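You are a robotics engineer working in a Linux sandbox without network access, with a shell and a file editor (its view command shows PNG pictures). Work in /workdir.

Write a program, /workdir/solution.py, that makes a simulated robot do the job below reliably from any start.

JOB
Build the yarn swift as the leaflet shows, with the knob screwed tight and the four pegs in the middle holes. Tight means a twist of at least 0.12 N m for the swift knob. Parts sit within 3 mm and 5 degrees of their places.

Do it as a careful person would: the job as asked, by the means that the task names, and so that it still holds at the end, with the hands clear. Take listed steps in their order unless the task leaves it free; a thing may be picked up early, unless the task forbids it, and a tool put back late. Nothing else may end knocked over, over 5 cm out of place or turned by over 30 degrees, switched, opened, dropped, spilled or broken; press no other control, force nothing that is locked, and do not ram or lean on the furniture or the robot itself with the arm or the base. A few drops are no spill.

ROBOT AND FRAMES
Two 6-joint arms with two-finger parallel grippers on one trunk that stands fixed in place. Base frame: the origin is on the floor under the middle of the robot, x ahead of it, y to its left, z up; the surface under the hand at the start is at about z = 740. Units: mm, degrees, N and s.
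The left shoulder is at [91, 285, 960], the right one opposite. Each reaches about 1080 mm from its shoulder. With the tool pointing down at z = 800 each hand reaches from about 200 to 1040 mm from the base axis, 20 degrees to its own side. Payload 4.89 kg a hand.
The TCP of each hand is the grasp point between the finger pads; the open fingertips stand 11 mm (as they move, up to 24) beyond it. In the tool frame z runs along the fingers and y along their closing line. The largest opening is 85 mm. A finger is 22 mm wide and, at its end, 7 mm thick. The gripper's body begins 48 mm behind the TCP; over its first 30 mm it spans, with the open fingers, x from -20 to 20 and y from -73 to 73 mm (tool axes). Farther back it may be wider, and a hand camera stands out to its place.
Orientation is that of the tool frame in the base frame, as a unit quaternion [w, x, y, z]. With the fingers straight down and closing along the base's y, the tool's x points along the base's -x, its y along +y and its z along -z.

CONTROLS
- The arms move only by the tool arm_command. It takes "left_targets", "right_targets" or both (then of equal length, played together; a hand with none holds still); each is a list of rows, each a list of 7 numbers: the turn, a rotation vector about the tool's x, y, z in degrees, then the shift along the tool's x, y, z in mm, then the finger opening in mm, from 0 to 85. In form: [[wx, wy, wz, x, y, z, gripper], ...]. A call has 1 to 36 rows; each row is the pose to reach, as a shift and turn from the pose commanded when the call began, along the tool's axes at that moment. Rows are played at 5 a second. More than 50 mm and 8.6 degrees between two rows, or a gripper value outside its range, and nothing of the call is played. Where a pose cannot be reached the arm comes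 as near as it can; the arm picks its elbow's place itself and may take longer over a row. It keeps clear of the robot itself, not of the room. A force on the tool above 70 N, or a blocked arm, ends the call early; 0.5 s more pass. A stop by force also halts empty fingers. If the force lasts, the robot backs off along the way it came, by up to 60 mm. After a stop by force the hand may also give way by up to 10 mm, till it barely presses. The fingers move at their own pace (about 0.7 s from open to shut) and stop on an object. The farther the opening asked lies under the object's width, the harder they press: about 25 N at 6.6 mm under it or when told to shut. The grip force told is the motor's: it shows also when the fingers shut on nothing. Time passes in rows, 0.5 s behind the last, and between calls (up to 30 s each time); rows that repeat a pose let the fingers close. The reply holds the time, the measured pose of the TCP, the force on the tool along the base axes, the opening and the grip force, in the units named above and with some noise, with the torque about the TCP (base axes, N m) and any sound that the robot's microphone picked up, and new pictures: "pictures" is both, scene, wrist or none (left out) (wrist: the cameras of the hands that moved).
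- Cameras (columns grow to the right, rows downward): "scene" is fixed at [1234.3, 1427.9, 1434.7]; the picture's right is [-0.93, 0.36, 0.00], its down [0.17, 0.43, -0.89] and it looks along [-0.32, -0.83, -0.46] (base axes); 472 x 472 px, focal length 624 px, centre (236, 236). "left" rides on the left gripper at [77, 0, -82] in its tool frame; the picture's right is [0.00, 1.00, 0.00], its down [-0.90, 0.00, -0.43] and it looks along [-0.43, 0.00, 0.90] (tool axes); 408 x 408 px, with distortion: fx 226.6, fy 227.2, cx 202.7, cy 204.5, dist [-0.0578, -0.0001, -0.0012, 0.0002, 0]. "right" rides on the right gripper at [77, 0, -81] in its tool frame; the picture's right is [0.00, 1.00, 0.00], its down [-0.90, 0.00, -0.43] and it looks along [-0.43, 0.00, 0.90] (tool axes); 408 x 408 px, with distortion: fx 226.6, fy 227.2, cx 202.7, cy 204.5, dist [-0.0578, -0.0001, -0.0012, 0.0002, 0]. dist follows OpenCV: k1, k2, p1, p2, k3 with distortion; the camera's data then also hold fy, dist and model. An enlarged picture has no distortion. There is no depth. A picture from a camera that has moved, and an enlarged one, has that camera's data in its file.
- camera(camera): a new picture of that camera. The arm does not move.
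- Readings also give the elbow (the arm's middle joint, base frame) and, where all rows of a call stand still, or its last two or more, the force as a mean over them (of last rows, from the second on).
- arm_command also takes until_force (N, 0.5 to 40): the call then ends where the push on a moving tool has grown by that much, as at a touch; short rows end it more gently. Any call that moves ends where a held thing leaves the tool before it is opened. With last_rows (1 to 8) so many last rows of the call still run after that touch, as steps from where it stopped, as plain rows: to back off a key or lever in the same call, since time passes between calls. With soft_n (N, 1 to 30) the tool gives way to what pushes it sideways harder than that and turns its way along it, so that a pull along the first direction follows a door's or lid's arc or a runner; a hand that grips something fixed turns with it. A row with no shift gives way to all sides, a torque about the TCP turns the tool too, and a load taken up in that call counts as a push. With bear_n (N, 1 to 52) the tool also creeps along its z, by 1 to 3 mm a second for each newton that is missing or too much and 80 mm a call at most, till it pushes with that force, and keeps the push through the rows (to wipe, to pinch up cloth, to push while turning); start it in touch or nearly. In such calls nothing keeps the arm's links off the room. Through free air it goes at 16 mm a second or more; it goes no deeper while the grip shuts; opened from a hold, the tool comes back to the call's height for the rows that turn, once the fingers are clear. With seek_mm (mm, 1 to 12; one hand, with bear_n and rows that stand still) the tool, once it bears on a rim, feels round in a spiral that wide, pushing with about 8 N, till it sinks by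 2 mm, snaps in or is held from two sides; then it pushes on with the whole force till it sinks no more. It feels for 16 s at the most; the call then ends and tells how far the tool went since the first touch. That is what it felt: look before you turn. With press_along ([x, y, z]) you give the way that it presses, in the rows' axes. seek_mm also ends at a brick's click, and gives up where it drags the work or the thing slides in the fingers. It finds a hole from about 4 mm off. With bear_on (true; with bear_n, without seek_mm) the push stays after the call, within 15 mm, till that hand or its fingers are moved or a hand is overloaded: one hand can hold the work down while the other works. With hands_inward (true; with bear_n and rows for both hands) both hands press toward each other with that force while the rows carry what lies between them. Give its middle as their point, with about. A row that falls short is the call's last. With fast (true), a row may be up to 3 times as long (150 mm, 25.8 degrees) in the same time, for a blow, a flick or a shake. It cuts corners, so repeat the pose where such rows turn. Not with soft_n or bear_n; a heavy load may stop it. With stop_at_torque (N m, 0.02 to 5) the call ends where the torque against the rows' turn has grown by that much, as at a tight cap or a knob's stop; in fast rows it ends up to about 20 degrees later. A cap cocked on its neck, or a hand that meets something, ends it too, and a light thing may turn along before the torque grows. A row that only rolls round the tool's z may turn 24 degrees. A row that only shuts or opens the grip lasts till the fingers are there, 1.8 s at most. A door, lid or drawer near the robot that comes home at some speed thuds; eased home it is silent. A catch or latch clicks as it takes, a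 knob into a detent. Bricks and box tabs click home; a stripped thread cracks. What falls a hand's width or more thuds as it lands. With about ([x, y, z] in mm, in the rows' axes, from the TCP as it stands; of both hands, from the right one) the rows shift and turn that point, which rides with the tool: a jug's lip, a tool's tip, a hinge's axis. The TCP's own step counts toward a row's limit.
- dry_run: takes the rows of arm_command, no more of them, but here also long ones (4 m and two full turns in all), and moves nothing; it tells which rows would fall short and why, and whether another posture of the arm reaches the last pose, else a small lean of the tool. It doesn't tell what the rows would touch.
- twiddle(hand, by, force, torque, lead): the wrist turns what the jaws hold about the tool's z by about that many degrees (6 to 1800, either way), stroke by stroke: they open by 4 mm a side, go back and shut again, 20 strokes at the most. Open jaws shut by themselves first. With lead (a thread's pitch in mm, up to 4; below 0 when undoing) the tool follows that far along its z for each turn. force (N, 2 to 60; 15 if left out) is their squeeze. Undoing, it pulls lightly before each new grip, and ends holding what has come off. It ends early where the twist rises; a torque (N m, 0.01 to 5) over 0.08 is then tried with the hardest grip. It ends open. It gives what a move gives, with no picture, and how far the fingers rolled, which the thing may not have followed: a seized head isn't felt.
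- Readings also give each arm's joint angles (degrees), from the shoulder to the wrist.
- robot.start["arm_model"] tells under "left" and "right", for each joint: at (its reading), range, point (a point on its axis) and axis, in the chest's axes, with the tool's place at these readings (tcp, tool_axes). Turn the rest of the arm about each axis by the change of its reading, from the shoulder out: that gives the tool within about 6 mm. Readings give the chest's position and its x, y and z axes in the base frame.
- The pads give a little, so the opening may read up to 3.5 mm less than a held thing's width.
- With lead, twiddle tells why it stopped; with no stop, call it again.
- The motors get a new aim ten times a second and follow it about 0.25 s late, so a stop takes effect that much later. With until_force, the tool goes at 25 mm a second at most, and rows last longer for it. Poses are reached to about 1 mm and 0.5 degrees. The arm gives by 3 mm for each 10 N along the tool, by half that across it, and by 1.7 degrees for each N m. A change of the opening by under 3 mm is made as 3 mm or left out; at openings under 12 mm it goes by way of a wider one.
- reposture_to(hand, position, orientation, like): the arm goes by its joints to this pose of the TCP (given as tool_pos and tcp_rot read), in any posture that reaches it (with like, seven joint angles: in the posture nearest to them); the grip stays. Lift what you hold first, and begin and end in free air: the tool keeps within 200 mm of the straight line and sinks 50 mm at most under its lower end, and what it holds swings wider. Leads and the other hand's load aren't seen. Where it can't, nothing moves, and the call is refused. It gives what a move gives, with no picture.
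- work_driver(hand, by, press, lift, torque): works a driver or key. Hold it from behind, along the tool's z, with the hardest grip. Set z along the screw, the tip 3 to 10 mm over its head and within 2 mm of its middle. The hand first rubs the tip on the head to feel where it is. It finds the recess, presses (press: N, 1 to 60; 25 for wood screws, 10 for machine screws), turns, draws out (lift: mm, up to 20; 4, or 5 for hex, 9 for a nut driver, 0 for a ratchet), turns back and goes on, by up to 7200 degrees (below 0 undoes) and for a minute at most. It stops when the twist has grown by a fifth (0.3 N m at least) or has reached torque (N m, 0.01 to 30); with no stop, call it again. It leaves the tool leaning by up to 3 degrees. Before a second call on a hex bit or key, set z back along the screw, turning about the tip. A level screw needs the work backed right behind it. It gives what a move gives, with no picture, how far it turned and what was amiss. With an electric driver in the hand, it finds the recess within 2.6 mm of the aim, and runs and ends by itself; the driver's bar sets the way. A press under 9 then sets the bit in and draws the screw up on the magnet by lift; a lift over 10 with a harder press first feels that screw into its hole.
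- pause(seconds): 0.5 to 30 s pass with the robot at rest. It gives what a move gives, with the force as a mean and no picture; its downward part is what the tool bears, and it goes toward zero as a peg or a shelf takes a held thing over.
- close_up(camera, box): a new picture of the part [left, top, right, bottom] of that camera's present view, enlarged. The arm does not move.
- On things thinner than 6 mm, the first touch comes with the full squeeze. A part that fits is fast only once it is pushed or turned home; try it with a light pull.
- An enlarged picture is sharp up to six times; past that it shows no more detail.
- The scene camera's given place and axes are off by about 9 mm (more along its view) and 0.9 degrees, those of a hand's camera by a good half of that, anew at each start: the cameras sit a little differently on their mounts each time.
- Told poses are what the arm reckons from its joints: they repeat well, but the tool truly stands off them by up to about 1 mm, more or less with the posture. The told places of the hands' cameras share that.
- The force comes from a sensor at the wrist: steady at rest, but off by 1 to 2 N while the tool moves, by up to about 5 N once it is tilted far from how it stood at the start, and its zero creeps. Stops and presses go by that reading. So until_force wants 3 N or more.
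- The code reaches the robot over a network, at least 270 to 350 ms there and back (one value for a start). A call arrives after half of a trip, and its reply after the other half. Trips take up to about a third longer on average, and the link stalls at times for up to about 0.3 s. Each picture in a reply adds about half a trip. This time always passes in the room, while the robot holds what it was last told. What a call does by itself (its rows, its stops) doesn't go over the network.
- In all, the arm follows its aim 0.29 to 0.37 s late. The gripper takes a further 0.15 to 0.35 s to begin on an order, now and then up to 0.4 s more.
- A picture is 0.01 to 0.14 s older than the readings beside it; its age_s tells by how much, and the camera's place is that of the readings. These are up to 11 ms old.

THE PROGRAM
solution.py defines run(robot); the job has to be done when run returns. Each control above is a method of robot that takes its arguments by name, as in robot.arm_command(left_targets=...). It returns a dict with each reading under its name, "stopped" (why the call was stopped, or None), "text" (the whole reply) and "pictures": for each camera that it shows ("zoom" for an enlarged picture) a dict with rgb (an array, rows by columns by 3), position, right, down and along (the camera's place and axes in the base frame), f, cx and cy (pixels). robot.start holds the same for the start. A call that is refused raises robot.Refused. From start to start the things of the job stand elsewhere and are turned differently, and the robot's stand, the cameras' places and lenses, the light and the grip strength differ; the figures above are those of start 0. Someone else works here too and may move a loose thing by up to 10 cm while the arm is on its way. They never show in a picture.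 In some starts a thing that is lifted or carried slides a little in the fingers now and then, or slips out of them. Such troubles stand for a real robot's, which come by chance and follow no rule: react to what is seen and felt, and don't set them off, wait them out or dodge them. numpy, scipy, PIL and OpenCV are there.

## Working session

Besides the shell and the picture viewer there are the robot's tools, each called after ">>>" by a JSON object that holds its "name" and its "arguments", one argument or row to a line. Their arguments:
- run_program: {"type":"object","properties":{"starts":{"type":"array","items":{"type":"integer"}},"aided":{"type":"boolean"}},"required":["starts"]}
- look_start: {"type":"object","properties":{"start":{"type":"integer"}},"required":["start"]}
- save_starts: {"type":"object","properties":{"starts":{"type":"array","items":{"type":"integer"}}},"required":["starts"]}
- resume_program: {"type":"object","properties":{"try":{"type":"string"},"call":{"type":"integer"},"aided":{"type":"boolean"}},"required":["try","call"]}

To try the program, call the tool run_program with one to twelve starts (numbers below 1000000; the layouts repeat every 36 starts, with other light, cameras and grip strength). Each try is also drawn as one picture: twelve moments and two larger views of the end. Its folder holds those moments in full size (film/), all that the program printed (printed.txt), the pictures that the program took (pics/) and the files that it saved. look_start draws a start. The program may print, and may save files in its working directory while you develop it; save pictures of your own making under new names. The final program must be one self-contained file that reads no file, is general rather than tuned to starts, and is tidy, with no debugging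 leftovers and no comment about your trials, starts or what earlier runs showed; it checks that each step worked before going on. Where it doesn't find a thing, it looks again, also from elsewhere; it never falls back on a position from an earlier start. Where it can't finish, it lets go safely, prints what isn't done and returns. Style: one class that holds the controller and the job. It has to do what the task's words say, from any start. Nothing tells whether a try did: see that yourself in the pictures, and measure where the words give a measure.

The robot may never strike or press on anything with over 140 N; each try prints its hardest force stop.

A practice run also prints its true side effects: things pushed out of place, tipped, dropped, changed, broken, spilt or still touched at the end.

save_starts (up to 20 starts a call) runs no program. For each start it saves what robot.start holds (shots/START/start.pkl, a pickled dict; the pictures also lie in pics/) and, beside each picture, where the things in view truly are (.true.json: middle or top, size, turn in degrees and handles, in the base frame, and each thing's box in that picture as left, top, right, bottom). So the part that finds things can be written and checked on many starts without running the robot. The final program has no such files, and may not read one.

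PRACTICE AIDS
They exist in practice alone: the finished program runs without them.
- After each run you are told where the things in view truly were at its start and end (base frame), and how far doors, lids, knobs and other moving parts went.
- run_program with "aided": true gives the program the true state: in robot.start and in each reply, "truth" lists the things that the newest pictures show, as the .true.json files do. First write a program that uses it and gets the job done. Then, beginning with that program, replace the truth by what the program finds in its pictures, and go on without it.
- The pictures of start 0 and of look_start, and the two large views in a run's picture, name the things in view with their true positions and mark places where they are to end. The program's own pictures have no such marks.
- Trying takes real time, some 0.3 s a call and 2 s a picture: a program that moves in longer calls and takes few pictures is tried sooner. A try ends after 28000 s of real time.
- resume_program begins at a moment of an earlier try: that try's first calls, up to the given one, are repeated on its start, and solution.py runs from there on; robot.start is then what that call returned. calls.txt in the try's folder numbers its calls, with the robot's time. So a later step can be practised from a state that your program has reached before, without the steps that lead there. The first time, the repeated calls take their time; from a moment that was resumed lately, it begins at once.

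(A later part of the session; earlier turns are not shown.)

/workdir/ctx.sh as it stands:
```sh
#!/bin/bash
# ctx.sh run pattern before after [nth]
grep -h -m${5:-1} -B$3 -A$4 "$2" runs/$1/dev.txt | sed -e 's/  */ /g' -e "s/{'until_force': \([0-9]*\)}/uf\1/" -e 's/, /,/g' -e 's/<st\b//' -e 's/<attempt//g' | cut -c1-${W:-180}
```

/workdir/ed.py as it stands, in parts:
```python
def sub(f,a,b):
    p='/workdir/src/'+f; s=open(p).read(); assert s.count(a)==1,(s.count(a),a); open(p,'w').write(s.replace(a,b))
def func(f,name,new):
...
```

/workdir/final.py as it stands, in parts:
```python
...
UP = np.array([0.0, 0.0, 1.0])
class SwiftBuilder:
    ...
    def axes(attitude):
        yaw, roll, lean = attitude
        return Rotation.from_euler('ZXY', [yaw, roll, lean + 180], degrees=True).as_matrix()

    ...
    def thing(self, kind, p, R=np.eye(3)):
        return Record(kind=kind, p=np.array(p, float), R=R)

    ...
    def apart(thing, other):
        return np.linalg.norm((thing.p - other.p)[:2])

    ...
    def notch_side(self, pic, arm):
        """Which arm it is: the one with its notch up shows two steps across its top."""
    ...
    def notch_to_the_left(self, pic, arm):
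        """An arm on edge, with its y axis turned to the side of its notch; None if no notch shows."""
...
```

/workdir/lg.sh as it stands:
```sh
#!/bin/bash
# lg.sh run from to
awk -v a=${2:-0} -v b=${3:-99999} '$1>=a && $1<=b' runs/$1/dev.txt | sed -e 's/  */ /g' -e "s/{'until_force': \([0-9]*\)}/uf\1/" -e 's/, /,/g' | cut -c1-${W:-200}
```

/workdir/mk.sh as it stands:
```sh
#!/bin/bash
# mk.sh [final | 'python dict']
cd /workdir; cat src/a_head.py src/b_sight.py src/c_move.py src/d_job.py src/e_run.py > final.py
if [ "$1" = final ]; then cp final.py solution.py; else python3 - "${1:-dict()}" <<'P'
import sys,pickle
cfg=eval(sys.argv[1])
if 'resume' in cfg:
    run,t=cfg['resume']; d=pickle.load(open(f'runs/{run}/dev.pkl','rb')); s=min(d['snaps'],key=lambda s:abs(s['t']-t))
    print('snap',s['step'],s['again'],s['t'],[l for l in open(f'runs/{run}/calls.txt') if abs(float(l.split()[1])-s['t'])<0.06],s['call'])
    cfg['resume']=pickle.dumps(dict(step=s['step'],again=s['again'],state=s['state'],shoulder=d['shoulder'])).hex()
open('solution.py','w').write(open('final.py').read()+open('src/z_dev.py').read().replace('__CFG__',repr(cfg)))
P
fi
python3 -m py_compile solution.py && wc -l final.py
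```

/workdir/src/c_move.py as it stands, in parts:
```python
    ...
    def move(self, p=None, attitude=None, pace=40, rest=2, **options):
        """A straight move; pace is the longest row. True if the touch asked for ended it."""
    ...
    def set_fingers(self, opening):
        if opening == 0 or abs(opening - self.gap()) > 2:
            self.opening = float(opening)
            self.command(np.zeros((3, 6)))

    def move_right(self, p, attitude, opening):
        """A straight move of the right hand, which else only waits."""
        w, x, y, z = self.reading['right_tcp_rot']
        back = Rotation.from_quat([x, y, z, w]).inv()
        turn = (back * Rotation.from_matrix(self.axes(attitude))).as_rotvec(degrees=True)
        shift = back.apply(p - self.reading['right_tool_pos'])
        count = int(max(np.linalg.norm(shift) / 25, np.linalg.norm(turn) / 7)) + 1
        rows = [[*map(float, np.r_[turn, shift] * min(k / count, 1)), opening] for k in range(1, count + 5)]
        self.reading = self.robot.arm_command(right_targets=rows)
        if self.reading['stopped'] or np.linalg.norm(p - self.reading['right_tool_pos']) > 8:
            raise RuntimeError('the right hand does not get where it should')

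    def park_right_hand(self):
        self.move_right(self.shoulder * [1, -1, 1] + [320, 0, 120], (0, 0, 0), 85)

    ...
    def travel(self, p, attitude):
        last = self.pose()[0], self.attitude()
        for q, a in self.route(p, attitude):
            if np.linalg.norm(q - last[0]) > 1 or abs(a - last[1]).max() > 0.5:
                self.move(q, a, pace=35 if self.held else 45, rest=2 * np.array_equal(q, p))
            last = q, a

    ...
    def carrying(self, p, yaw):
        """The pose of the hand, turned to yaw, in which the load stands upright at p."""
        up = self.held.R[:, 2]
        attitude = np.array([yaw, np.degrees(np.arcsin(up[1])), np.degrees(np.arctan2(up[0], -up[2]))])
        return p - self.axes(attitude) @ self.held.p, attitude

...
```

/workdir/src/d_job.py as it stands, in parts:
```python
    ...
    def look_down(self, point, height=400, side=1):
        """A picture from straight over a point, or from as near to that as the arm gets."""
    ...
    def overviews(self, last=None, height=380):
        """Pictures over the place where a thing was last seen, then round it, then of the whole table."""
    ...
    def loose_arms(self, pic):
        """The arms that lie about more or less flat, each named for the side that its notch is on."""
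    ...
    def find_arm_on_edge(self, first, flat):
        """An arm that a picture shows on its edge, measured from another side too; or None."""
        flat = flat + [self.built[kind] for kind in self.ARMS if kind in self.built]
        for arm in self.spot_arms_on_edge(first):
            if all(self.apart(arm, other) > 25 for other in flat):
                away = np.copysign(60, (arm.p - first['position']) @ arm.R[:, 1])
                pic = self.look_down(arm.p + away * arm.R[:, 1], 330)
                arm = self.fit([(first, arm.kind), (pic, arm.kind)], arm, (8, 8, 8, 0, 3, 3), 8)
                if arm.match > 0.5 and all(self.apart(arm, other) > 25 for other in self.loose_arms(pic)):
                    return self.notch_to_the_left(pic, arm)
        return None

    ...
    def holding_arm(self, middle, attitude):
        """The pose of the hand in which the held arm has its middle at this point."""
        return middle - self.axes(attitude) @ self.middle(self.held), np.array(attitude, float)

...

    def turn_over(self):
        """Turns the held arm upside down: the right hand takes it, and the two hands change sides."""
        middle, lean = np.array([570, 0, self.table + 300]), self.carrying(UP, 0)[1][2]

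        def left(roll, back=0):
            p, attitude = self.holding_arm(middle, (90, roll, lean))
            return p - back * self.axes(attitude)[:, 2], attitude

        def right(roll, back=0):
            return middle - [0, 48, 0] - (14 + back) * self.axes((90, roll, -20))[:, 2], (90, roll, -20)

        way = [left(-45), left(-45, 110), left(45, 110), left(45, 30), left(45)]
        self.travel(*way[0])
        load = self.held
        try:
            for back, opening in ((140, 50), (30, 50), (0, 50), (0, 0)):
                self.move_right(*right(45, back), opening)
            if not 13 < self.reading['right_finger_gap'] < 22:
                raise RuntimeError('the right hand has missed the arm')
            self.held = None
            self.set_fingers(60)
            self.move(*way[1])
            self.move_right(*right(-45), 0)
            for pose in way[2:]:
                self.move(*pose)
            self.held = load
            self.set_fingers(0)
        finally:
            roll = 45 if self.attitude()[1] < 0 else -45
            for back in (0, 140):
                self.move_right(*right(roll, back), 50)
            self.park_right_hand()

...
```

View /workdir/tmp/a.png

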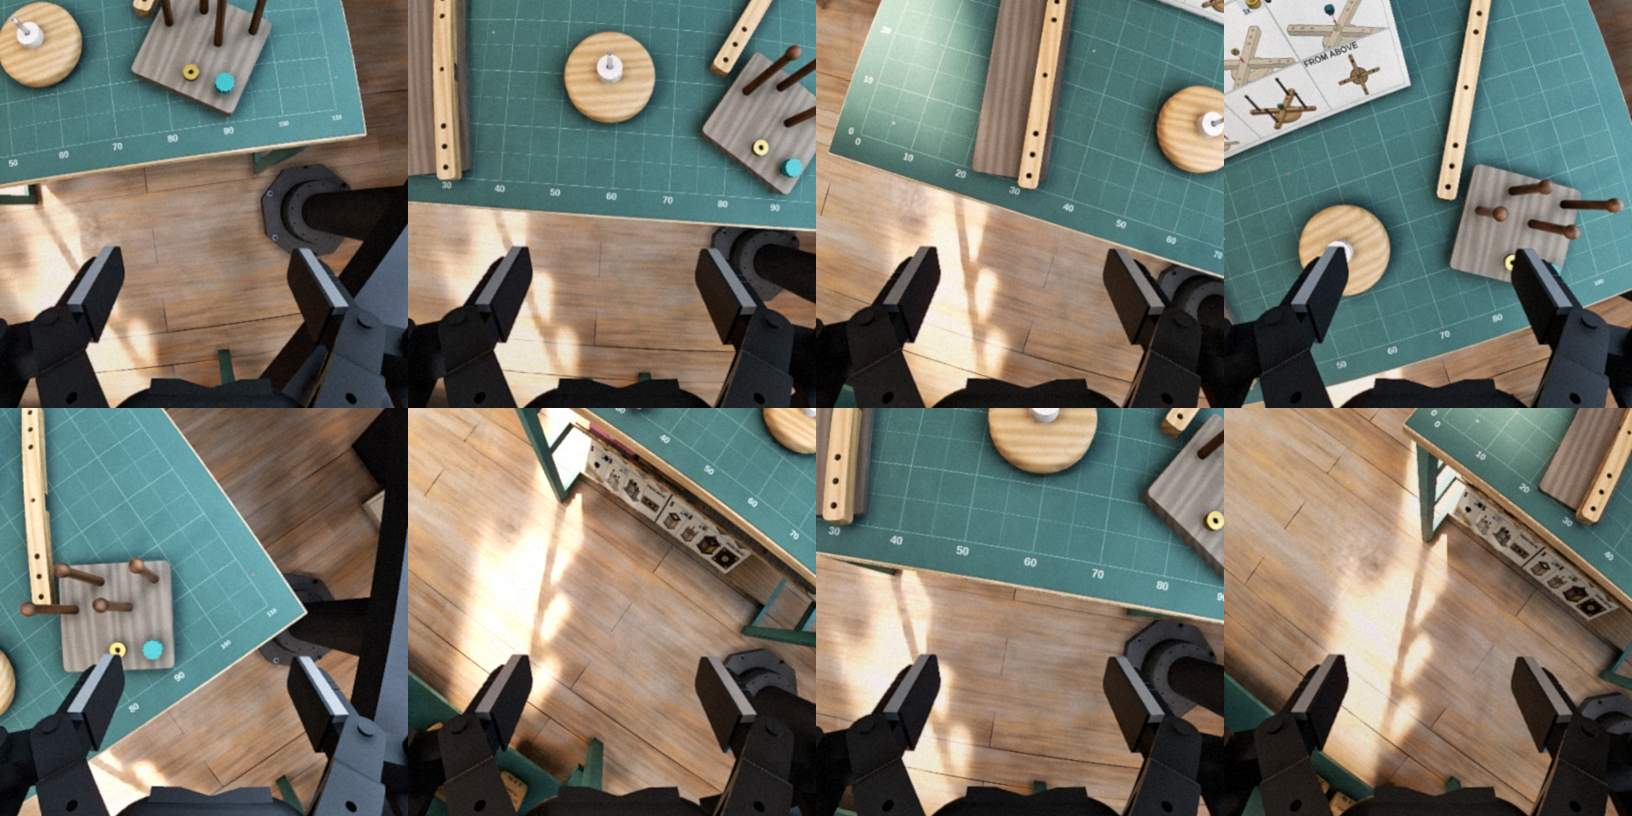

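```bash
cd /workdir && python3 - <<'E'
from ed import *
func('d_job.py','find_arm','''
    def find_arm(self, kind):
        """Notes the loose arms. Returns the one to deal with, what it is meant to be, and the last picture.

        That is an 'arm on edge' if there is one, and a mere 'arm' if it lies the wrong way up.
        """
        mate = self.ARMS[kind == 'lower arm']
        count, arms = 2 - (mate in self.built), []
        for odd in {'arm', 'arm on edge'} & set(self.loose):
            self.loose[mate if kind in self.loose and count == 2 else kind] = self.loose.pop(odd)
        last = self.loose.get(kind)
        for pic in self.overviews(last):
            seen = self.loose_arms(pic)
            arms = seen + [arm for arm in arms if all(self.apart(arm, other) > 15 for other in seen)]
            arms.sort(key=lambda arm: (arm.kind != kind, self.apart(arm, last or self.base)))
            if len(arms) >= count and arms[0].kind != kind:
                pic = self.look_down(arms[0].p, 330, -1)
                arms[0].kind = kind if self.notch_side(pic, arms[0]) == kind else 'arm'
            found = bool(arms) and arms[0].kind != mate
            if count == 2 and len(arms) > found:
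                self.loose[mate] = self.thing(mate, arms[-1].p, arms[-1].R)
            if found:
                self.loose.pop(kind, None)
                self.loose[arms[0].kind] = arms[0]
            on_edge = len(arms) < count and self.find_arm_on_edge(pic, arms)
            if on_edge:
                self.loose.pop(mate if found else kind, None)
                self.loose[on_edge.kind] = on_edge
                return on_edge, mate if found else kind, pic
            if found:
                return arms[0], kind, pic
        raise RuntimeError(f'the {kind} is nowhere to be seen')
''')
E
./mk.sh "dict(resume=('040_start54', 215), last=3)"
```

```text
snap 2 True 218.3 ['99 218.3 s arm_command\n'] 99
2025 final.py
```

>>> {"name": "resume_program", "arguments": {
  "try": "040_start54",
  "call": 99
}}

```text
start 54: the program ran to its end; ended at 713 s after 201 calls; force stops 0; side effects: none; picture: runs/044_start54/film.png
truly, at the start (base frame, mm): swift base middle [847.0, 239.0, 780.0], turned -122.0 degrees; nylon bush middle [653.0, 141.0, 767.0], turned -167.0 degrees; swift arm middle [1089.0, 501.0, 758.0], turned -37.0 degrees; swift arm middle [1049.0, 447.0, 758.0], turned -37.0 degrees; brass collar middle [589.0, 126.0, 764.0], turned -167.0 degrees; swift peg middle [676.0, 75.0, 810.0], turned -167.0 degrees; swift peg middle [641.0, 20.0, 810.0], turned -167.0 degrees; swift peg middle [586.0, 54.0, 810.0], turned -167.0 degrees; swift peg middle [551.0, -1.0, 810.0], turned -167.0 degrees; swift knob middle [530.0, 113.0, 771.0], turned -167.0 degrees; swift peg board middle [605.0, 74.0, 750.0], turned -167.0 degrees
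truly, at the end (base frame, mm): swift base middle [847.0, 238.0, 780.0], turned -123.0 degrees; nylon bush middle [847.0, 239.0, 779.0], turned -175.0 degrees; swift arm middle [789.0, -101.0, 749.0], turned -73.0 degrees; swift arm middle [1049.0, 446.0, 758.0], turned -37.0 degrees; brass collar middle [589.0, 126.0, 764.0], turned -167.0 degrees; swift peg middle [676.0, 75.0, 810.0], turned -167.0 degrees; swift peg middle [641.0, 20.0, 810.0], turned -167.0 degrees; swift peg middle [586.0, 54.0, 810.0], turned -167.0 degrees; swift peg middle [551.0, -1.0, 810.0], turned -167.0 degrees; swift knob middle [530.0, 113.0, 771.0], turned -167.0 degrees; swift peg board middle [605.0, 74.0, 750.0], turned -167.0 degrees
lower arm on the spindle: the right hand does not get where it should
lower arm on the spindle: the hand does not get where it should
lower arm on the spindle: the hand does not get where it should
lower arm on the spindle: the hand does not get where it should
lower arm on the spindle: the hand does not get where it should
lower arm on the spindle: the hand does not get where it should
lower arm on the spindle: the hand does not get where it should
lower arm on the spindle: the hand does not get where it should
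not done: lower arm on the spindle; upper arm crosswise; collar on the spindle; knob screwed tight; peg 1 in a middle hole; peg 2 in a middle hole; peg 3 in a middle hole; peg 4 in a middle hole
```

```bash
cd /workdir && W=230 ./ctx.sh 044_start54 '!!!!!' 22 0 | grep -v 'cmd.*look_down'; grep -c . runs/044_start54/dev.txt; W=260 ./ctx.sh 044_start54 '!!!!!' 3 0 2 | tail -4
```

```text
 358.1 fit#49 find_arm_on_edge [(20,'arm on edge'),(21,'arm on edge')] m0.52 n1 [601.8 340.7 706.9] d [ -2.2 -6.9 -31.7] [ 0. -0.2 0. ]
 381.0 cmd set_fingers<take_arm<fetch_arm [693.4,-131.8,966.1] [-162. -0. 25.] g 46.1 F [0.0,0.4,-0.6] 
 383.4 cmd travel<take_arm<fetch_arm [618.7,-65.4,965.9] [-162. 0. 25.] g 46.1 F [0.0,-0.1,-0.7] 
 388.7 cmd travel<take_arm<fetch_arm [661.5,-29.5,927.4] [-5. -0. 28.] g 46.1 F [-0.4,-0.6,0.1] 
 392.7 cmd travel<take_arm<fetch_arm [692.5,-2.4,901.3] [107. 0. 30.] g 46.1 F [-0.9,-0.4,-0.4] 
 394.5 cmd travel<take_arm<fetch_arm [776.0,-57.0,901.8] [107. -0. 30.] g 46.1 F [-0.8,-0.2,-0.5] 
 396.7 cmd travel<take_arm<fetch_arm [776.0,-58.1,811.6] [107. -0. 30.] g 46.1 F [-0.4,-0.4,0.0] 
 396.7 fit#55 take_arm [(28,'arm')] m1.00 n3 [788.2 -99.8 738.7] d [-0.1 0.7 -1.3] [ 0. 0. -0.]
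 398.9 cmd settle<take<take [776.1,-57.0,811.6] [107. -0. 30.] g 46.1 F [-0.3,0.0,-0.2] 
 400.5 cmd settle<take<take [774.9,-58.0,811.7] [106. 0. 30.] g 46.1 F [-0.4,-0.1,-0.4] 
 404.1 cmd take<take<take_arm [775.7,-57.5,766.0] [107. -0. 30.] g 46.1 F [-0.6,-0.5,-0.3] uf5 
 406.3 cmd set_fingers<take<take [775.7,-57.5,766.1] [107. -0. 30.] g 31.9 F [-1.1,-0.5,-0.3] 
 408.2 cmd fetch_arm<fit_arm<build [775.3,-57.4,805.8] [107. -0. 30.] g 31.9 F [-0.5,-0.4,-2.3] load [788.1 -99.6 779.5] 
 410.1 cmd travel<turn_over<fetch_arm [775.5,-57.3,896.3] [107. -0. 30.] g 31.9 F [-0.7,-0.5,-2.4] load [788.3 -99.5 870. ] 
 413.5 cmd travel<turn_over<fetch_arm [557.2,44.6,1051.2] [ 90. -45. 30.] g 31.9 F [-0.1,-0.1,-2.8] load [5.7580e+02 4.0000e-01 1.0328e+03] 
 418.1 right [664.0,-109.6,1140.5] [6.8,56.6,0.0,6.4,22.0,64.8,-81.6] 50.4 [1.2,-0.9,0.6] 
 421.1 right [578.3,-52.9,1050.0] [12.2,37.4,0.0,55.9,51.9,61.5,-80.5] 50.4 [1.6,-1.0,0.5] 
 423.3 right [659.6,-94.2,1130.1] [8.1,59.5,0.0,2.6,19.7,64.5,-83.8] 50.4 [1.8,-0.4,0.5] 
 423.3 !!!!! RuntimeError('the right hand does not get where it should')
157
 469.4 cmd travel<look_down<overviews [753.8,5.5,1013.3] [108. -0. 25.] g 85.2 F [-1.0,-0.6,-0.5] 
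 473.8 cmd travel<look_down<overviews [668.5,57.1,1013.4] [108. -0. 25.] g 85.2 F [-0.2,-1.0,-0.5] 
 478.2 cmd travel<look_down<overviews [637.8,-3.4,1026.8] [-20. -0. 25.] g 85.2 F [-0.2,0.3,0.0] ['left hand out of reach,approached as far as the arm can: row 17 (row 17: the arm would meet the other arm; sh']
 478.2 !!!!! RuntimeError('the hand does not get where it should')
```

```bash
cd /workdir && python3 - <<'E'
from ed import *
func('d_job.py','turn_over','''
    def turn_over(self):
        """Turns the held arm upside down: the right hand takes it, and the two hands change sides."""
        middle = self.shoulder * [1, 0, 0] + [500, 0, self.table + 250]
        load, lean, roll = self.held, self.carrying(UP, 0)[1][2], 35

        def left(roll, back=0):
            p, attitude = self.holding_arm(middle, (90, roll, lean))
            return p - back * self.axes(attitude)[:, 2], attitude

        def right(back=0):
            return middle - [0, 48, 0] - (14 + back) * self.axes((90, roll, -20))[:, 2], (90, roll, -20)

        way = [left(-55), left(-55, 110), left(35, 110), left(35, 30), left(35)]
        self.travel(*way[0])
        try:
            there = [self.move_right(*right(back), 50) for back in (120, 30, 0)][-1]
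            if not (there and self.move_right(*right(), 0) and 13 < self.reading['right_finger_gap'] < 22):
                raise RuntimeError('the right hand does not get hold of the arm')
            self.held, roll = None, -55
            self.set_fingers(60)
            self.move(*way[1])
            self.move_right(*right(), 0)
            for pose in way[2:]:
                self.move(*pose)
            self.held = load
            self.set_fingers(0)
        finally:
            self.move_right(*right(), 50)
            self.move_right(*right(120), 50)
            self.park_right_hand()
''')
sub('c_move.py','''        if self.reading['stopped'] or np.linalg.norm(p - self.reading['right_tool_pos']) > 8:
            raise RuntimeError('the right hand does not get where it should')
''','''        return np.linalg.norm(p - self.reading['right_tool_pos']) < 5
''')
sub('c_move.py','"""A straight move of the right hand, which else only waits."""','"""A straight move of the right hand, which else only waits. True if it got there."""')
sub('d_job.py',"""                if arm.match > 0.5 and all(self.apart(arm, other) > 25 for other in self.loose_arms(pic)):
                    return self.notch_to_the_left(pic, arm)""","""                if arm.match > 0.6 and arm.p[2] > self.table - 12:
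                    if all(self.apart(arm, other) > 25 for other in self.loose_arms(pic)):
                        return self.notch_to_the_left(pic, arm)""")
E
./mk.sh "dict(resume=('040_start54', 215), last=3)"
```

```text
snap 2 True 218.3 ['99 218.3 s arm_command\n'] 99
2023 final.py
```

>>> {"name": "resume_program", "arguments": {
  "try": "040_start54",
  "call": 99
}}

```text
start 54: the program ran to its end; ended at 629 s after 181 calls; force stops 0; side effects: none; picture: runs/045_start54/film.png
truly, at the start (base frame, mm): swift base middle [847.0, 239.0, 780.0], turned -122.0 degrees; nylon bush middle [653.0, 141.0, 767.0], turned -167.0 degrees; swift arm middle [1089.0, 501.0, 758.0], turned -37.0 degrees; swift arm middle [1049.0, 447.0, 758.0], turned -37.0 degrees; brass collar middle [589.0, 126.0, 764.0], turned -167.0 degrees; swift peg middle [676.0, 75.0, 810.0], turned -167.0 degrees; swift peg middle [641.0, 20.0, 810.0], turned -167.0 degrees; swift peg middle [586.0, 54.0, 810.0], turned -167.0 degrees; swift peg middle [551.0, -1.0, 810.0], turned -167.0 degrees; swift knob middle [530.0, 113.0, 771.0], turned -167.0 degrees; swift peg board middle [605.0, 74.0, 750.0], turned -167.0 degrees
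truly, at the end (base frame, mm): swift base middle [847.0, 238.0, 780.0], turned -123.0 degrees; nylon bush middle [847.0, 239.0, 779.0], turned -175.0 degrees; swift arm middle [847.0, 238.0, 795.0], turned -75.0 degrees; swift arm middle [847.0, 239.0, 795.0], turned 15.0 degrees; brass collar middle [589.0, 126.0, 764.0], turned -167.0 degrees; swift peg middle [676.0, 75.0, 810.0], turned -167.0 degrees; swift peg middle [641.0, 20.0, 810.0], turned -167.0 degrees; swift peg middle [586.0, 54.0, 810.0], turned -167.0 degrees; swift peg middle [551.0, -1.0, 810.0], turned -167.0 degrees; swift knob middle [530.0, 113.0, 771.0], turned -167.0 degrees; swift peg board middle [605.0, 74.0, 750.0], turned -167.0 degrees
The swift is built.
```

```bash
cd /workdir && W=170 ./lg.sh 045_start54 409 480 | grep -v 'cmd.*look_down' | cut -c1-150; ./mk.sh "dict(faults={'lower arm':1,'upper arm':1}, seed=5, p=1, rows=(6,26), last=3)"
```

```text
 411.7 cmd travel<turn_over<fetch_arm [545.0,44.9,999.9] [ 90. -55. 30.] g 31.9 F [-0.4,-0.2,-3.0] load [567. 1. 984.4] 
 416.9 right [631.6,-93.6,1093.1] [8.7,36.9,0.0,48.4,53.3,65.0,-82.3] 50.4 [0.1,-0.4,1.2] 
 419.4 right [584.0,-63.1,1023.9] [11.9,31.8,0.0,67.0,68.1,63.8,-79.0] 50.4 [0.4,-0.5,-0.4] 
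 421.6 right [568.1,-53.3,1000.7] [12.9,30.7,0.0,72.3,72.8,62.8,-78.4] 50.4 [0.8,-0.1,0.9] 
 423.6 right [567.2,-52.6,1000.7] [13.1,30.8,0.0,72.1,72.7,63.2,-77.8] 18.0 [1.2,-0.2,0.7] 
 425.6 cmd set_fingers<turn_over<fetch_arm [545.1,44.7,999.8] [ 90. -55. 30.] g 60.5 F [-0.2,-0.5,-1.7] 
 427.8 cmd turn_over<fetch_arm<fit_arm [467.8,99.3,1054.3] [ 90. -55. 30.] g 60.5 F [0.0,-0.6,-2.0] 
 432.2 right [549.8,-52.4,997.7] [24.3,16.2,0.0,129.4,202.8,90.3,-76.4] 18.0 [1.4,-2.0,2.4] 
 436.2 cmd turn_over<fetch_arm<fit_arm [624.8,99.2,1082.9] [90. 35. 30.] g 60.5 F [-1.3,-0.8,-0.2] 
 438.4 cmd turn_over<fetch_arm<fit_arm [585.2,58.7,1025.6] [90. 35. 30.] g 60.5 F [-0.6,-0.5,-0.1] 
 440.0 cmd turn_over<fetch_arm<fit_arm [570.9,43.6,1005.2] [90. 35. 30.] g 60.5 F [-0.8,-0.3,0.0] 
 442.2 cmd set_fingers<turn_over<fetch_arm [570.5,43.9,1005.1] [90. 35. 30.] g 31.9 F [-0.6,-0.1,1.2] load [5.55e+02 1.00e-01 9.83e+02] 
 444.1 right [549.0,-53.1,998.1] [24.2,16.1,0.0,129.6,203.2,90.0,-76.1] 50.4 [1.4,-3.0,2.9] 
 446.9 right [456.9,-93.9,1061.8] [24.4,-5.5,0.0,140.1,192.0,90.4,-76.4] 50.4 [1.9,-2.7,1.9] 
 451.9 right [379.2,-419.7,1079.9] [-24.8,-28.4,0.0,120.1,91.7,90.0,-24.6] 85.2 [0.8,-1.0,1.1] 
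 454.6 cmd travel<put_down<put_back [776.1,-56.9,916.2] [107. 1. 30.] g 31.9 F [-1.3,-0.4,-0.5] load [788.7 -99. 889.4] 
 457.0 cmd travel<put_down<put_back [776.2,-57.4,797.2] [108. 0. 30.] g 31.9 F [-0.8,-0.4,-0.4] load [789.3 -99.1 770. ] 
 458.5 cmd settle<put_down<put_back [775.3,-57.4,788.5] [108. 0. 30.] g 31.9 F [-0.4,-0.8,-0.4] load [788.5 -99.3 761.6] 
 460.1 cmd settle<put_down<put_back [775.5,-56.4,789.3] [107. 1. 30.] g 31.9 F [-0.7,-0.7,-0.3] load [788.1 -98.3 762.2] 
 463.1 cmd put_down<put_back<fetch_arm [776.3,-56.8,768.2] [107. 1. 30.] g 31.9 F [-0.3,-0.4,0.2] uf4 TOUCH load [788.9 -98.7 741.1] 
 465.1 cmd set_fingers<release<put_down [776.2,-56.8,768.2] [107. 1. 30.] g 46.3 F [-0.6,-0.7,-0.3] 
 467.3 cmd release<put_down<put_back [776.6,-55.8,813.3] [107. 1. 30.] g 46.3 F [-0.9,-0.5,-1.2] 
 476.4 cmd set_fingers<take_arm<fetch_arm [754.2,7.1,1012.9] [108. 0. 25.] g 46.3 F [-0.6,-0.5,-0.9] 
 479.0 cmd travel<take_arm<fetch_arm [775.7,-54.9,811.2] [107. -0. 30.] g 46.3 F [-0.6,-0.2,-0.1] 
 479.0 fit#62 take_arm [(29,'lower arm')] m1.00 n5 [788.7 -97.9 738.9] d [ 0.4 -0.3 -1. ] [ 0. 0. -0.]
2023 final.py
```

>>> {"name": "run_program", "arguments": {
  "starts": [55,77,78,79,80,81,82,83]
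}}

```text
start 55: the program ran to its end; ended at 318 s after 156 calls; force stops 0; side effects: none; picture: runs/046_start55/film.png
truly, at the start (base frame, mm): swift base middle [884.0, 261.0, 780.0], turned -105.0 degrees; nylon bush middle [597.0, 142.0, 767.0], turned -137.0 degrees; swift arm middle [1067.0, 505.0, 758.0], turned -53.0 degrees; swift arm middle [1013.0, 464.0, 758.0], turned -53.0 degrees; brass collar middle [549.0, 97.0, 764.0], turned -137.0 degrees; swift peg middle [650.0, 96.0, 810.0], turned -137.0 degrees; swift peg middle [648.0, 32.0, 810.0], turned -137.0 degrees; swift peg middle [583.0, 33.0, 810.0], turned -137.0 degrees; swift peg middle [581.0, -31.0, 810.0], turned -137.0 degrees; swift knob middle [506.0, 56.0, 771.0], turned -137.0 degrees; swift peg board middle [590.0, 60.0, 750.0], turned -137.0 degrees
truly, at the end (base frame, mm): swift base middle [884.0, 261.0, 780.0], turned -105.0 degrees; nylon bush middle [884.0, 261.0, 779.0], turned -142.0 degrees; swift arm middle [884.0, 261.0, 795.0], turned -20.0 degrees; swift arm middle [884.0, 261.0, 795.0], turned -110.0 degrees; brass collar middle [549.0, 97.0, 764.0], turned -137.0 degrees; swift peg middle [650.0, 96.0, 810.0], turned -137.0 degrees; swift peg middle [648.0, 32.0, 810.0], turned -137.0 degrees; swift peg middle [583.0, 33.0, 810.0], turned -137.0 degrees; swift peg middle [581.0, -31.0, 810.0], turned -137.0 degrees; swift knob middle [506.0, 56.0, 771.0], turned -137.0 degrees; swift peg board middle [590.0, 60.0, 750.0], turned -137.0 degrees
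lower arm on the spindle: the lower arm has left the fingers
The swift is built.

start 77: the program ran to its end; ended at 517 s after 236 calls; force stops 0; side effects: none; picture: runs/046_start77/film.png
truly, at the start (base frame, mm): swift base middle [909.0, 347.0, 780.0], turned -142.0 degrees; nylon bush middle [613.0, 223.0, 767.0], turned -137.0 degrees; swift arm middle [1095.0, 545.0, 758.0], turned -43.0 degrees; swift arm middle [1049.0, 495.0, 758.0], turned -43.0 degrees; brass collar middle [565.0, 178.0, 764.0], turned -137.0 degrees; swift peg middle [666.0, 177.0, 810.0], turned -137.0 degrees; swift peg middle [663.0, 113.0, 810.0], turned -137.0 degrees; swift peg middle [599.0, 114.0, 810.0], turned -137.0 degrees; swift peg middle [596.0, 50.0, 810.0], turned -137.0 degrees; swift knob middle [521.0, 137.0, 771.0], turned -137.0 degrees; swift peg board middle [605.0, 141.0, 750.0], turned -137.0 degrees
truly, at the end (base frame, mm): swift base middle [906.0, 344.0, 780.0], turned -142.0 degrees; nylon bush middle [906.0, 344.0, 779.0], turned -161.0 degrees; swift arm middle [906.0, 344.0, 795.0], turned -17.0 degrees; swift arm middle [906.0, 344.0, 795.0], turned -107.0 degrees; brass collar middle [565.0, 178.0, 764.0], turned -137.0 degrees; swift peg middle [666.0, 177.0, 810.0], turned -137.0 degrees; swift peg middle [663.0, 113.0, 810.0], turned -137.0 degrees; swift peg middle [599.0, 114.0, 810.0], turned -137.0 degrees; swift peg middle [596.0, 50.0, 810.0], turned -137.0 degrees; swift knob middle [521.0, 137.0, 771.0], turned -137.0 degrees; swift peg board middle [605.0, 141.0, 750.0], turned -137.0 degrees
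bush on the spindle: the bush has left the fingers
lower arm on the spindle: the lower arm has left the fingers
upper arm crosswise: the upper arm has left the fingers
upper arm crosswise: the upper arm has left the fingers
The swift is built.

start 78: the program ran to its end; ended at 390 s after 188 calls; force stops 0; side effects: none; picture: runs/046_start78/film.png
truly, at the start (base frame, mm): swift base middle [899.0, 272.0, 780.0], turned -104.0 degrees; nylon bush middle [557.0, 155.0, 767.0], turned -131.0 degrees; swift arm middle [1074.0, 489.0, 758.0], turned -54.0 degrees; swift arm middle [1018.0, 449.0, 758.0], turned -54.0 degrees; brass collar middle [514.0, 106.0, 764.0], turned -131.0 degrees; swift peg middle [615.0, 115.0, 810.0], turned -131.0 degrees; swift peg middle [618.0, 50.0, 810.0], turned -131.0 degrees; swift peg middle [554.0, 45.0, 810.0], turned -131.0 degrees; swift peg middle [557.0, -19.0, 810.0], turned -131.0 degrees; swift knob middle [474.0, 61.0, 771.0], turned -131.0 degrees; swift peg board middle [558.0, 73.0, 750.0], turned -131.0 degrees
truly, at the end (base frame, mm): swift base middle [919.0, 307.0, 780.0], turned -106.0 degrees; nylon bush middle [920.0, 307.0, 779.0], turned -148.0 degrees; swift arm middle [920.0, 307.0, 795.0], turned -25.0 degrees; swift arm middle [920.0, 307.0, 795.0], turned 65.0 degrees; brass collar middle [514.0, 106.0, 764.0], turned -131.0 degrees; swift peg middle [615.0, 115.0, 810.0], turned -131.0 degrees; swift peg middle [618.0, 50.0, 810.0], turned -131.0 degrees; swift peg middle [554.0, 45.0, 810.0], turned -131.0 degrees; swift peg middle [557.0, -19.0, 810.0], turned -131.0 degrees; swift knob middle [474.0, 61.0, 771.0], turned -131.0 degrees; swift peg board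 middle [558.0, 73.0, 750.0], turned -131.0 degrees
lower arm on the spindle: the upper arm has left the fingers
lower arm on the spindle: the lower arm has left the fingers
The swift is built.

start 79: the program ran to its end; ended at 691 s after 293 calls; force stops 0; side effects: none; picture: runs/046_start79/film.png
truly, at the start (base frame, mm): swift base middle [830.0, 288.0, 780.0], turned -133.0 degrees; nylon bush middle [653.0, 166.0, 767.0], turned -168.0 degrees; swift arm middle [1059.0, 493.0, 758.0], turned -54.0 degrees; swift arm middle [1004.0, 453.0, 758.0], turned -54.0 degrees; brass collar middle [589.0, 152.0, 764.0], turned -168.0 degrees; swift peg middle [675.0, 99.0, 810.0], turned -168.0 degrees; swift peg middle [639.0, 45.0, 810.0], turned -168.0 degrees; swift peg middle [585.0, 80.0, 810.0], turned -168.0 degrees; swift peg middle [549.0, 27.0, 810.0], turned -168.0 degrees; swift knob middle [530.0, 140.0, 771.0], turned -168.0 degrees; swift peg board middle [604.0, 99.0, 750.0], turned -168.0 degrees
truly, at the end (base frame, mm): swift base middle [830.0, 288.0, 780.0], turned -133.0 degrees; nylon bush middle [830.0, 288.0, 779.0], turned -173.0 degrees; swift arm middle [830.0, 288.0, 795.0], turned -15.0 degrees; swift arm middle [830.0, 288.0, 795.0], turned -105.0 degrees; brass collar middle [589.0, 152.0, 764.0], turned -168.0 degrees; swift peg middle [675.0, 99.0, 810.0], turned -168.0 degrees; swift peg middle [639.0, 45.0, 810.0], turned -168.0 degrees; swift peg middle [585.0, 80.0, 810.0], turned -168.0 degrees; swift peg middle [549.0, 27.0, 810.0], turned -168.0 degrees; swift knob middle [530.0, 140.0, 771.0], turned -168.0 degrees; swift peg board middle [604.0, 99.0, 750.0], turned -168.0 degrees
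lower arm on the spindle: the lower arm has left the fingers
upper arm crosswise: the upper arm has left the fingers
upper arm crosswise: the upper arm is no longer where it was
The swift is built.

start 80: the program ran to its end; ended at 318 s after 151 calls; force stops 0; side effects: none; picture: runs/046_start80/film.png
truly, at the start (base frame, mm): swift base middle [821.0, 339.0, 780.0], turned -116.0 degrees; nylon bush middle [539.0, 280.0, 767.0], turned -146.0 degrees; swift arm middle [1055.0, 600.0, 758.0], turned -57.0 degrees; swift arm middle [998.0, 564.0, 758.0], turned -57.0 degrees; brass collar middle [485.0, 243.0, 764.0], turned -146.0 degrees; swift peg middle [584.0, 226.0, 810.0], turned -146.0 degrees; swift peg middle [571.0, 163.0, 810.0], turned -146.0 degrees; swift peg middle [508.0, 174.0, 810.0], turned -146.0 degrees; swift peg middle [495.0, 111.0, 810.0], turned -146.0 degrees; swift knob middle [435.0, 210.0, 771.0], turned -146.0 degrees; swift peg board middle [519.0, 200.0, 750.0], turned -146.0 degrees
truly, at the end (base frame, mm): swift base middle [821.0, 339.0, 780.0], turned -116.0 degrees; nylon bush middle [822.0, 338.0, 779.0], turned -141.0 degrees; swift arm middle [822.0, 338.0, 795.0], turned -65.0 degrees; swift arm middle [822.0, 339.0, 795.0], turned 25.0 degrees; brass collar middle [485.0, 243.0, 764.0], turned -146.0 degrees; swift peg middle [584.0, 226.0, 810.0], turned -146.0 degrees; swift peg middle [571.0, 163.0, 810.0], turned -146.0 degrees; swift peg middle [508.0, 174.0, 810.0], turned -146.0 degrees; swift peg middle [495.0, 111.0, 810.0], turned -146.0 degrees; swift knob middle [435.0, 210.0, 771.0], turned -146.0 degrees; swift peg board middle [519.0, 200.0, 750.0], turned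 -146.0 degrees
The swift is built.

start 81: the program ran to its end; ended at 404 s after 189 calls; force stops 0; side effects: none; picture: runs/046_start81/film.png
truly, at the start (base frame, mm): swift base middle [814.0, 444.0, 780.0], turned -143.0 degrees; nylon bush middle [513.0, 290.0, 767.0], turned -139.0 degrees; swift arm middle [1019.0, 611.0, 758.0], turned -59.0 degrees; swift arm middle [961.0, 575.0, 758.0], turned -59.0 degrees; brass collar middle [463.0, 248.0, 764.0], turned -139.0 degrees; swift peg middle [564.0, 242.0, 810.0], turned -139.0 degrees; swift peg middle [558.0, 178.0, 810.0], turned -139.0 degrees; swift peg middle [494.0, 182.0, 810.0], turned -139.0 degrees; swift peg middle [489.0, 118.0, 810.0], turned -139.0 degrees; swift knob middle [418.0, 209.0, 771.0], turned -139.0 degrees; swift peg board middle [502.0, 208.0, 750.0], turned -139.0 degrees
truly, at the end (base frame, mm): swift base middle [814.0, 444.0, 780.0], turned -143.0 degrees; nylon bush middle [814.0, 444.0, 779.0], turned -145.0 degrees; swift arm middle [814.0, 444.0, 795.0], turned -60.0 degrees; swift arm middle [814.0, 444.0, 795.0], turned 30.0 degrees; brass collar middle [463.0, 248.0, 764.0], turned -139.0 degrees; swift peg middle [564.0, 242.0, 810.0], turned -139.0 degrees; swift peg middle [558.0, 178.0, 810.0], turned -139.0 degrees; swift peg middle [494.0, 182.0, 810.0], turned -139.0 degrees; swift peg middle [489.0, 118.0, 810.0], turned -139.0 degrees; swift knob middle [418.0, 209.0, 771.0], turned -139.0 degrees; swift peg board middle [502.0, 208.0, 750.0], turned -139.0 degrees
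upper arm crosswise: the upper arm is no longer where it was
The swift is built.

start 82: the program ran to its end; ended at 295 s after 146 calls; force stops 0; side effects: none; picture: runs/046_start82/film.png
truly, at the start (base frame, mm): swift base middle [809.0, 308.0, 780.0], turned -120.0 degrees; nylon bush middle [552.0, 204.0, 767.0], turned -155.0 degrees; swift arm middle [1062.0, 546.0, 758.0], turned -64.0 degrees; swift arm middle [1001.0, 516.0, 758.0], turned -64.0 degrees; brass collar middle [492.0, 176.0, 764.0], turned -155.0 degrees; swift peg middle [588.0, 143.0, 810.0], turned -155.0 degrees; swift peg middle [565.0, 83.0, 810.0], turned -155.0 degrees; swift peg middle [504.0, 104.0, 810.0], turned -155.0 degrees; swift peg middle [482.0, 44.0, 810.0], turned -155.0 degrees; swift knob middle [438.0, 150.0, 771.0], turned -155.0 degrees; swift peg board middle [519.0, 128.0, 750.0], turned -155.0 degrees
truly, at the end (base frame, mm): swift base middle [809.0, 308.0, 780.0], turned -120.0 degrees; nylon bush middle [809.0, 308.0, 779.0], turned -155.0 degrees; swift arm middle [809.0, 309.0, 795.0], turned -64.0 degrees; swift arm middle [809.0, 308.0, 795.0], turned 26.0 degrees; brass collar middle [492.0, 176.0, 764.0], turned -155.0 degrees; swift peg middle [588.0, 143.0, 810.0], turned -155.0 degrees; swift peg middle [565.0, 83.0, 810.0], turned -155.0 degrees; swift peg middle [504.0, 104.0, 810.0], turned -155.0 degrees; swift peg middle [482.0, 44.0, 810.0], turned -155.0 degrees; swift knob middle [438.0, 150.0, 771.0], turned -155.0 degrees; swift peg board middle [519.0, 128.0, 750.0], turned -155.0 degrees
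The swift is built.

start 83: the program ran to its end; ended at 330 s after 153 calls; force stops 0; side effects: none; picture: runs/046_start83/film.png
truly, at the start (base frame, mm): swift base middle [867.0, 250.0, 780.0], turned -139.0 degrees; nylon bush middle [588.0, 166.0, 767.0], turned -142.0 degrees; swift arm middle [1114.0, 498.0, 758.0], turned -51.0 degrees; swift arm middle [1061.0, 455.0, 758.0], turned -51.0 degrees; brass collar middle [536.0, 126.0, 764.0], turned -142.0 degrees; swift peg middle [636.0, 116.0, 810.0], turned -142.0 degrees; swift peg middle [628.0, 52.0, 810.0], turned -142.0 degrees; swift peg middle [564.0, 59.0, 810.0], turned -142.0 degrees; swift peg middle [555.0, -5.0, 810.0], turned -142.0 degrees; swift knob middle [488.0, 89.0, 771.0], turned -142.0 degrees; swift peg board middle [573.0, 85.0, 750.0], turned -142.0 degrees
truly, at the end (base frame, mm): swift base middle [864.0, 250.0, 780.0], turned -139.0 degrees; nylon bush middle [864.0, 250.0, 779.0], turned -137.0 degrees; swift arm middle [864.0, 250.0, 795.0], turned -50.0 degrees; swift arm middle [864.0, 250.0, 795.0], turned 40.0 degrees; brass collar middle [536.0, 126.0, 764.0], turned -142.0 degrees; swift peg middle [636.0, 116.0, 810.0], turned -142.0 degrees; swift peg middle [628.0, 52.0, 810.0], turned -142.0 degrees; swift peg middle [564.0, 59.0, 810.0], turned -142.0 degrees; swift peg middle [555.0, -5.0, 810.0], turned -142.0 degrees; swift knob middle [488.0, 89.0, 771.0], turned -142.0 degrees; swift peg board middle [573.0, 85.0, 750.0], turned -142.0 degrees
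The swift is built.
```

```bash
cd /workdir && ls && cat mk.sh && wc -l src/*.py && ls tries 2>/dev/null | tail -20
```

```text
__pycache__
ctx.sh
e1.py
e2.py
e3.py
e4.py
e5.py
e6.py
e7.py
e8.py
ed.py
eng.py
exp.py
final.py
kin.py
lg.sh
lib0.py
lib1.py
mk.sh
mont.py
off.py
pics
runs
shots
solution.py
src
src_v1
src_v2
src_v3
src_v4
start0
t1.py
t10.py
t11.py
t12.py
t13.py
t14.py
t15.py
t16.py
t17.py
t18.py
t19.py
t2.py
t20.py
t21.py
t22.py
t23.py
t24.py
t25.py
t26.py
t27.py
t28.py
t29.py
t3.py
t30.py
t31.py
t32.py
t33.py
t34.py
t4.py
t5.py
t6.py
t7.py
t8.py
t9.py
tmp
v.py
vis0.py
#!/bin/bash
# mk.sh [final | 'python dict']
cd /workdir; cat src/a_head.py src/b_sight.py src/c_move.py src/d_job.py src/e_run.py > final.py
if [ "$1" = final ]; then cp final.py solution.py; else python3 - "${1:-dict()}" <<'P'
import sys,pickle
cfg=eval(sys.argv[1])
if 'resume' in cfg:
    run,t=cfg['resume']; d=pickle.load(open(f'runs/{run}/dev.pkl','rb')); s=min(d['snaps'],key=lambda s:abs(s['t']-t))
    print('snap',s['step'],s['again'],s['t'],[l for l in open(f'runs/{run}/calls.txt') if abs(float(l.split()[1])-s['t'])<0.06],s['call'])
    cfg['resume']=pickle.dumps(dict(step=s['step'],again=s['again'],state=s['state'],shoulder=d['shoulder'])).hex()
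open('solution.py','w').write(open('final.py').read()+open('src/z_dev.py').read().replace('__CFG__',repr(cfg)))
P
fi
python3 -m py_compile solution.py && wc -l final.py
    76 src/a_head.py
   559 src/b_sight.py
   289 src/c_move.py
  1095 src/d_job.py
     4 src/e_run.py
    84 src/z_dev.py
  2107 total
```

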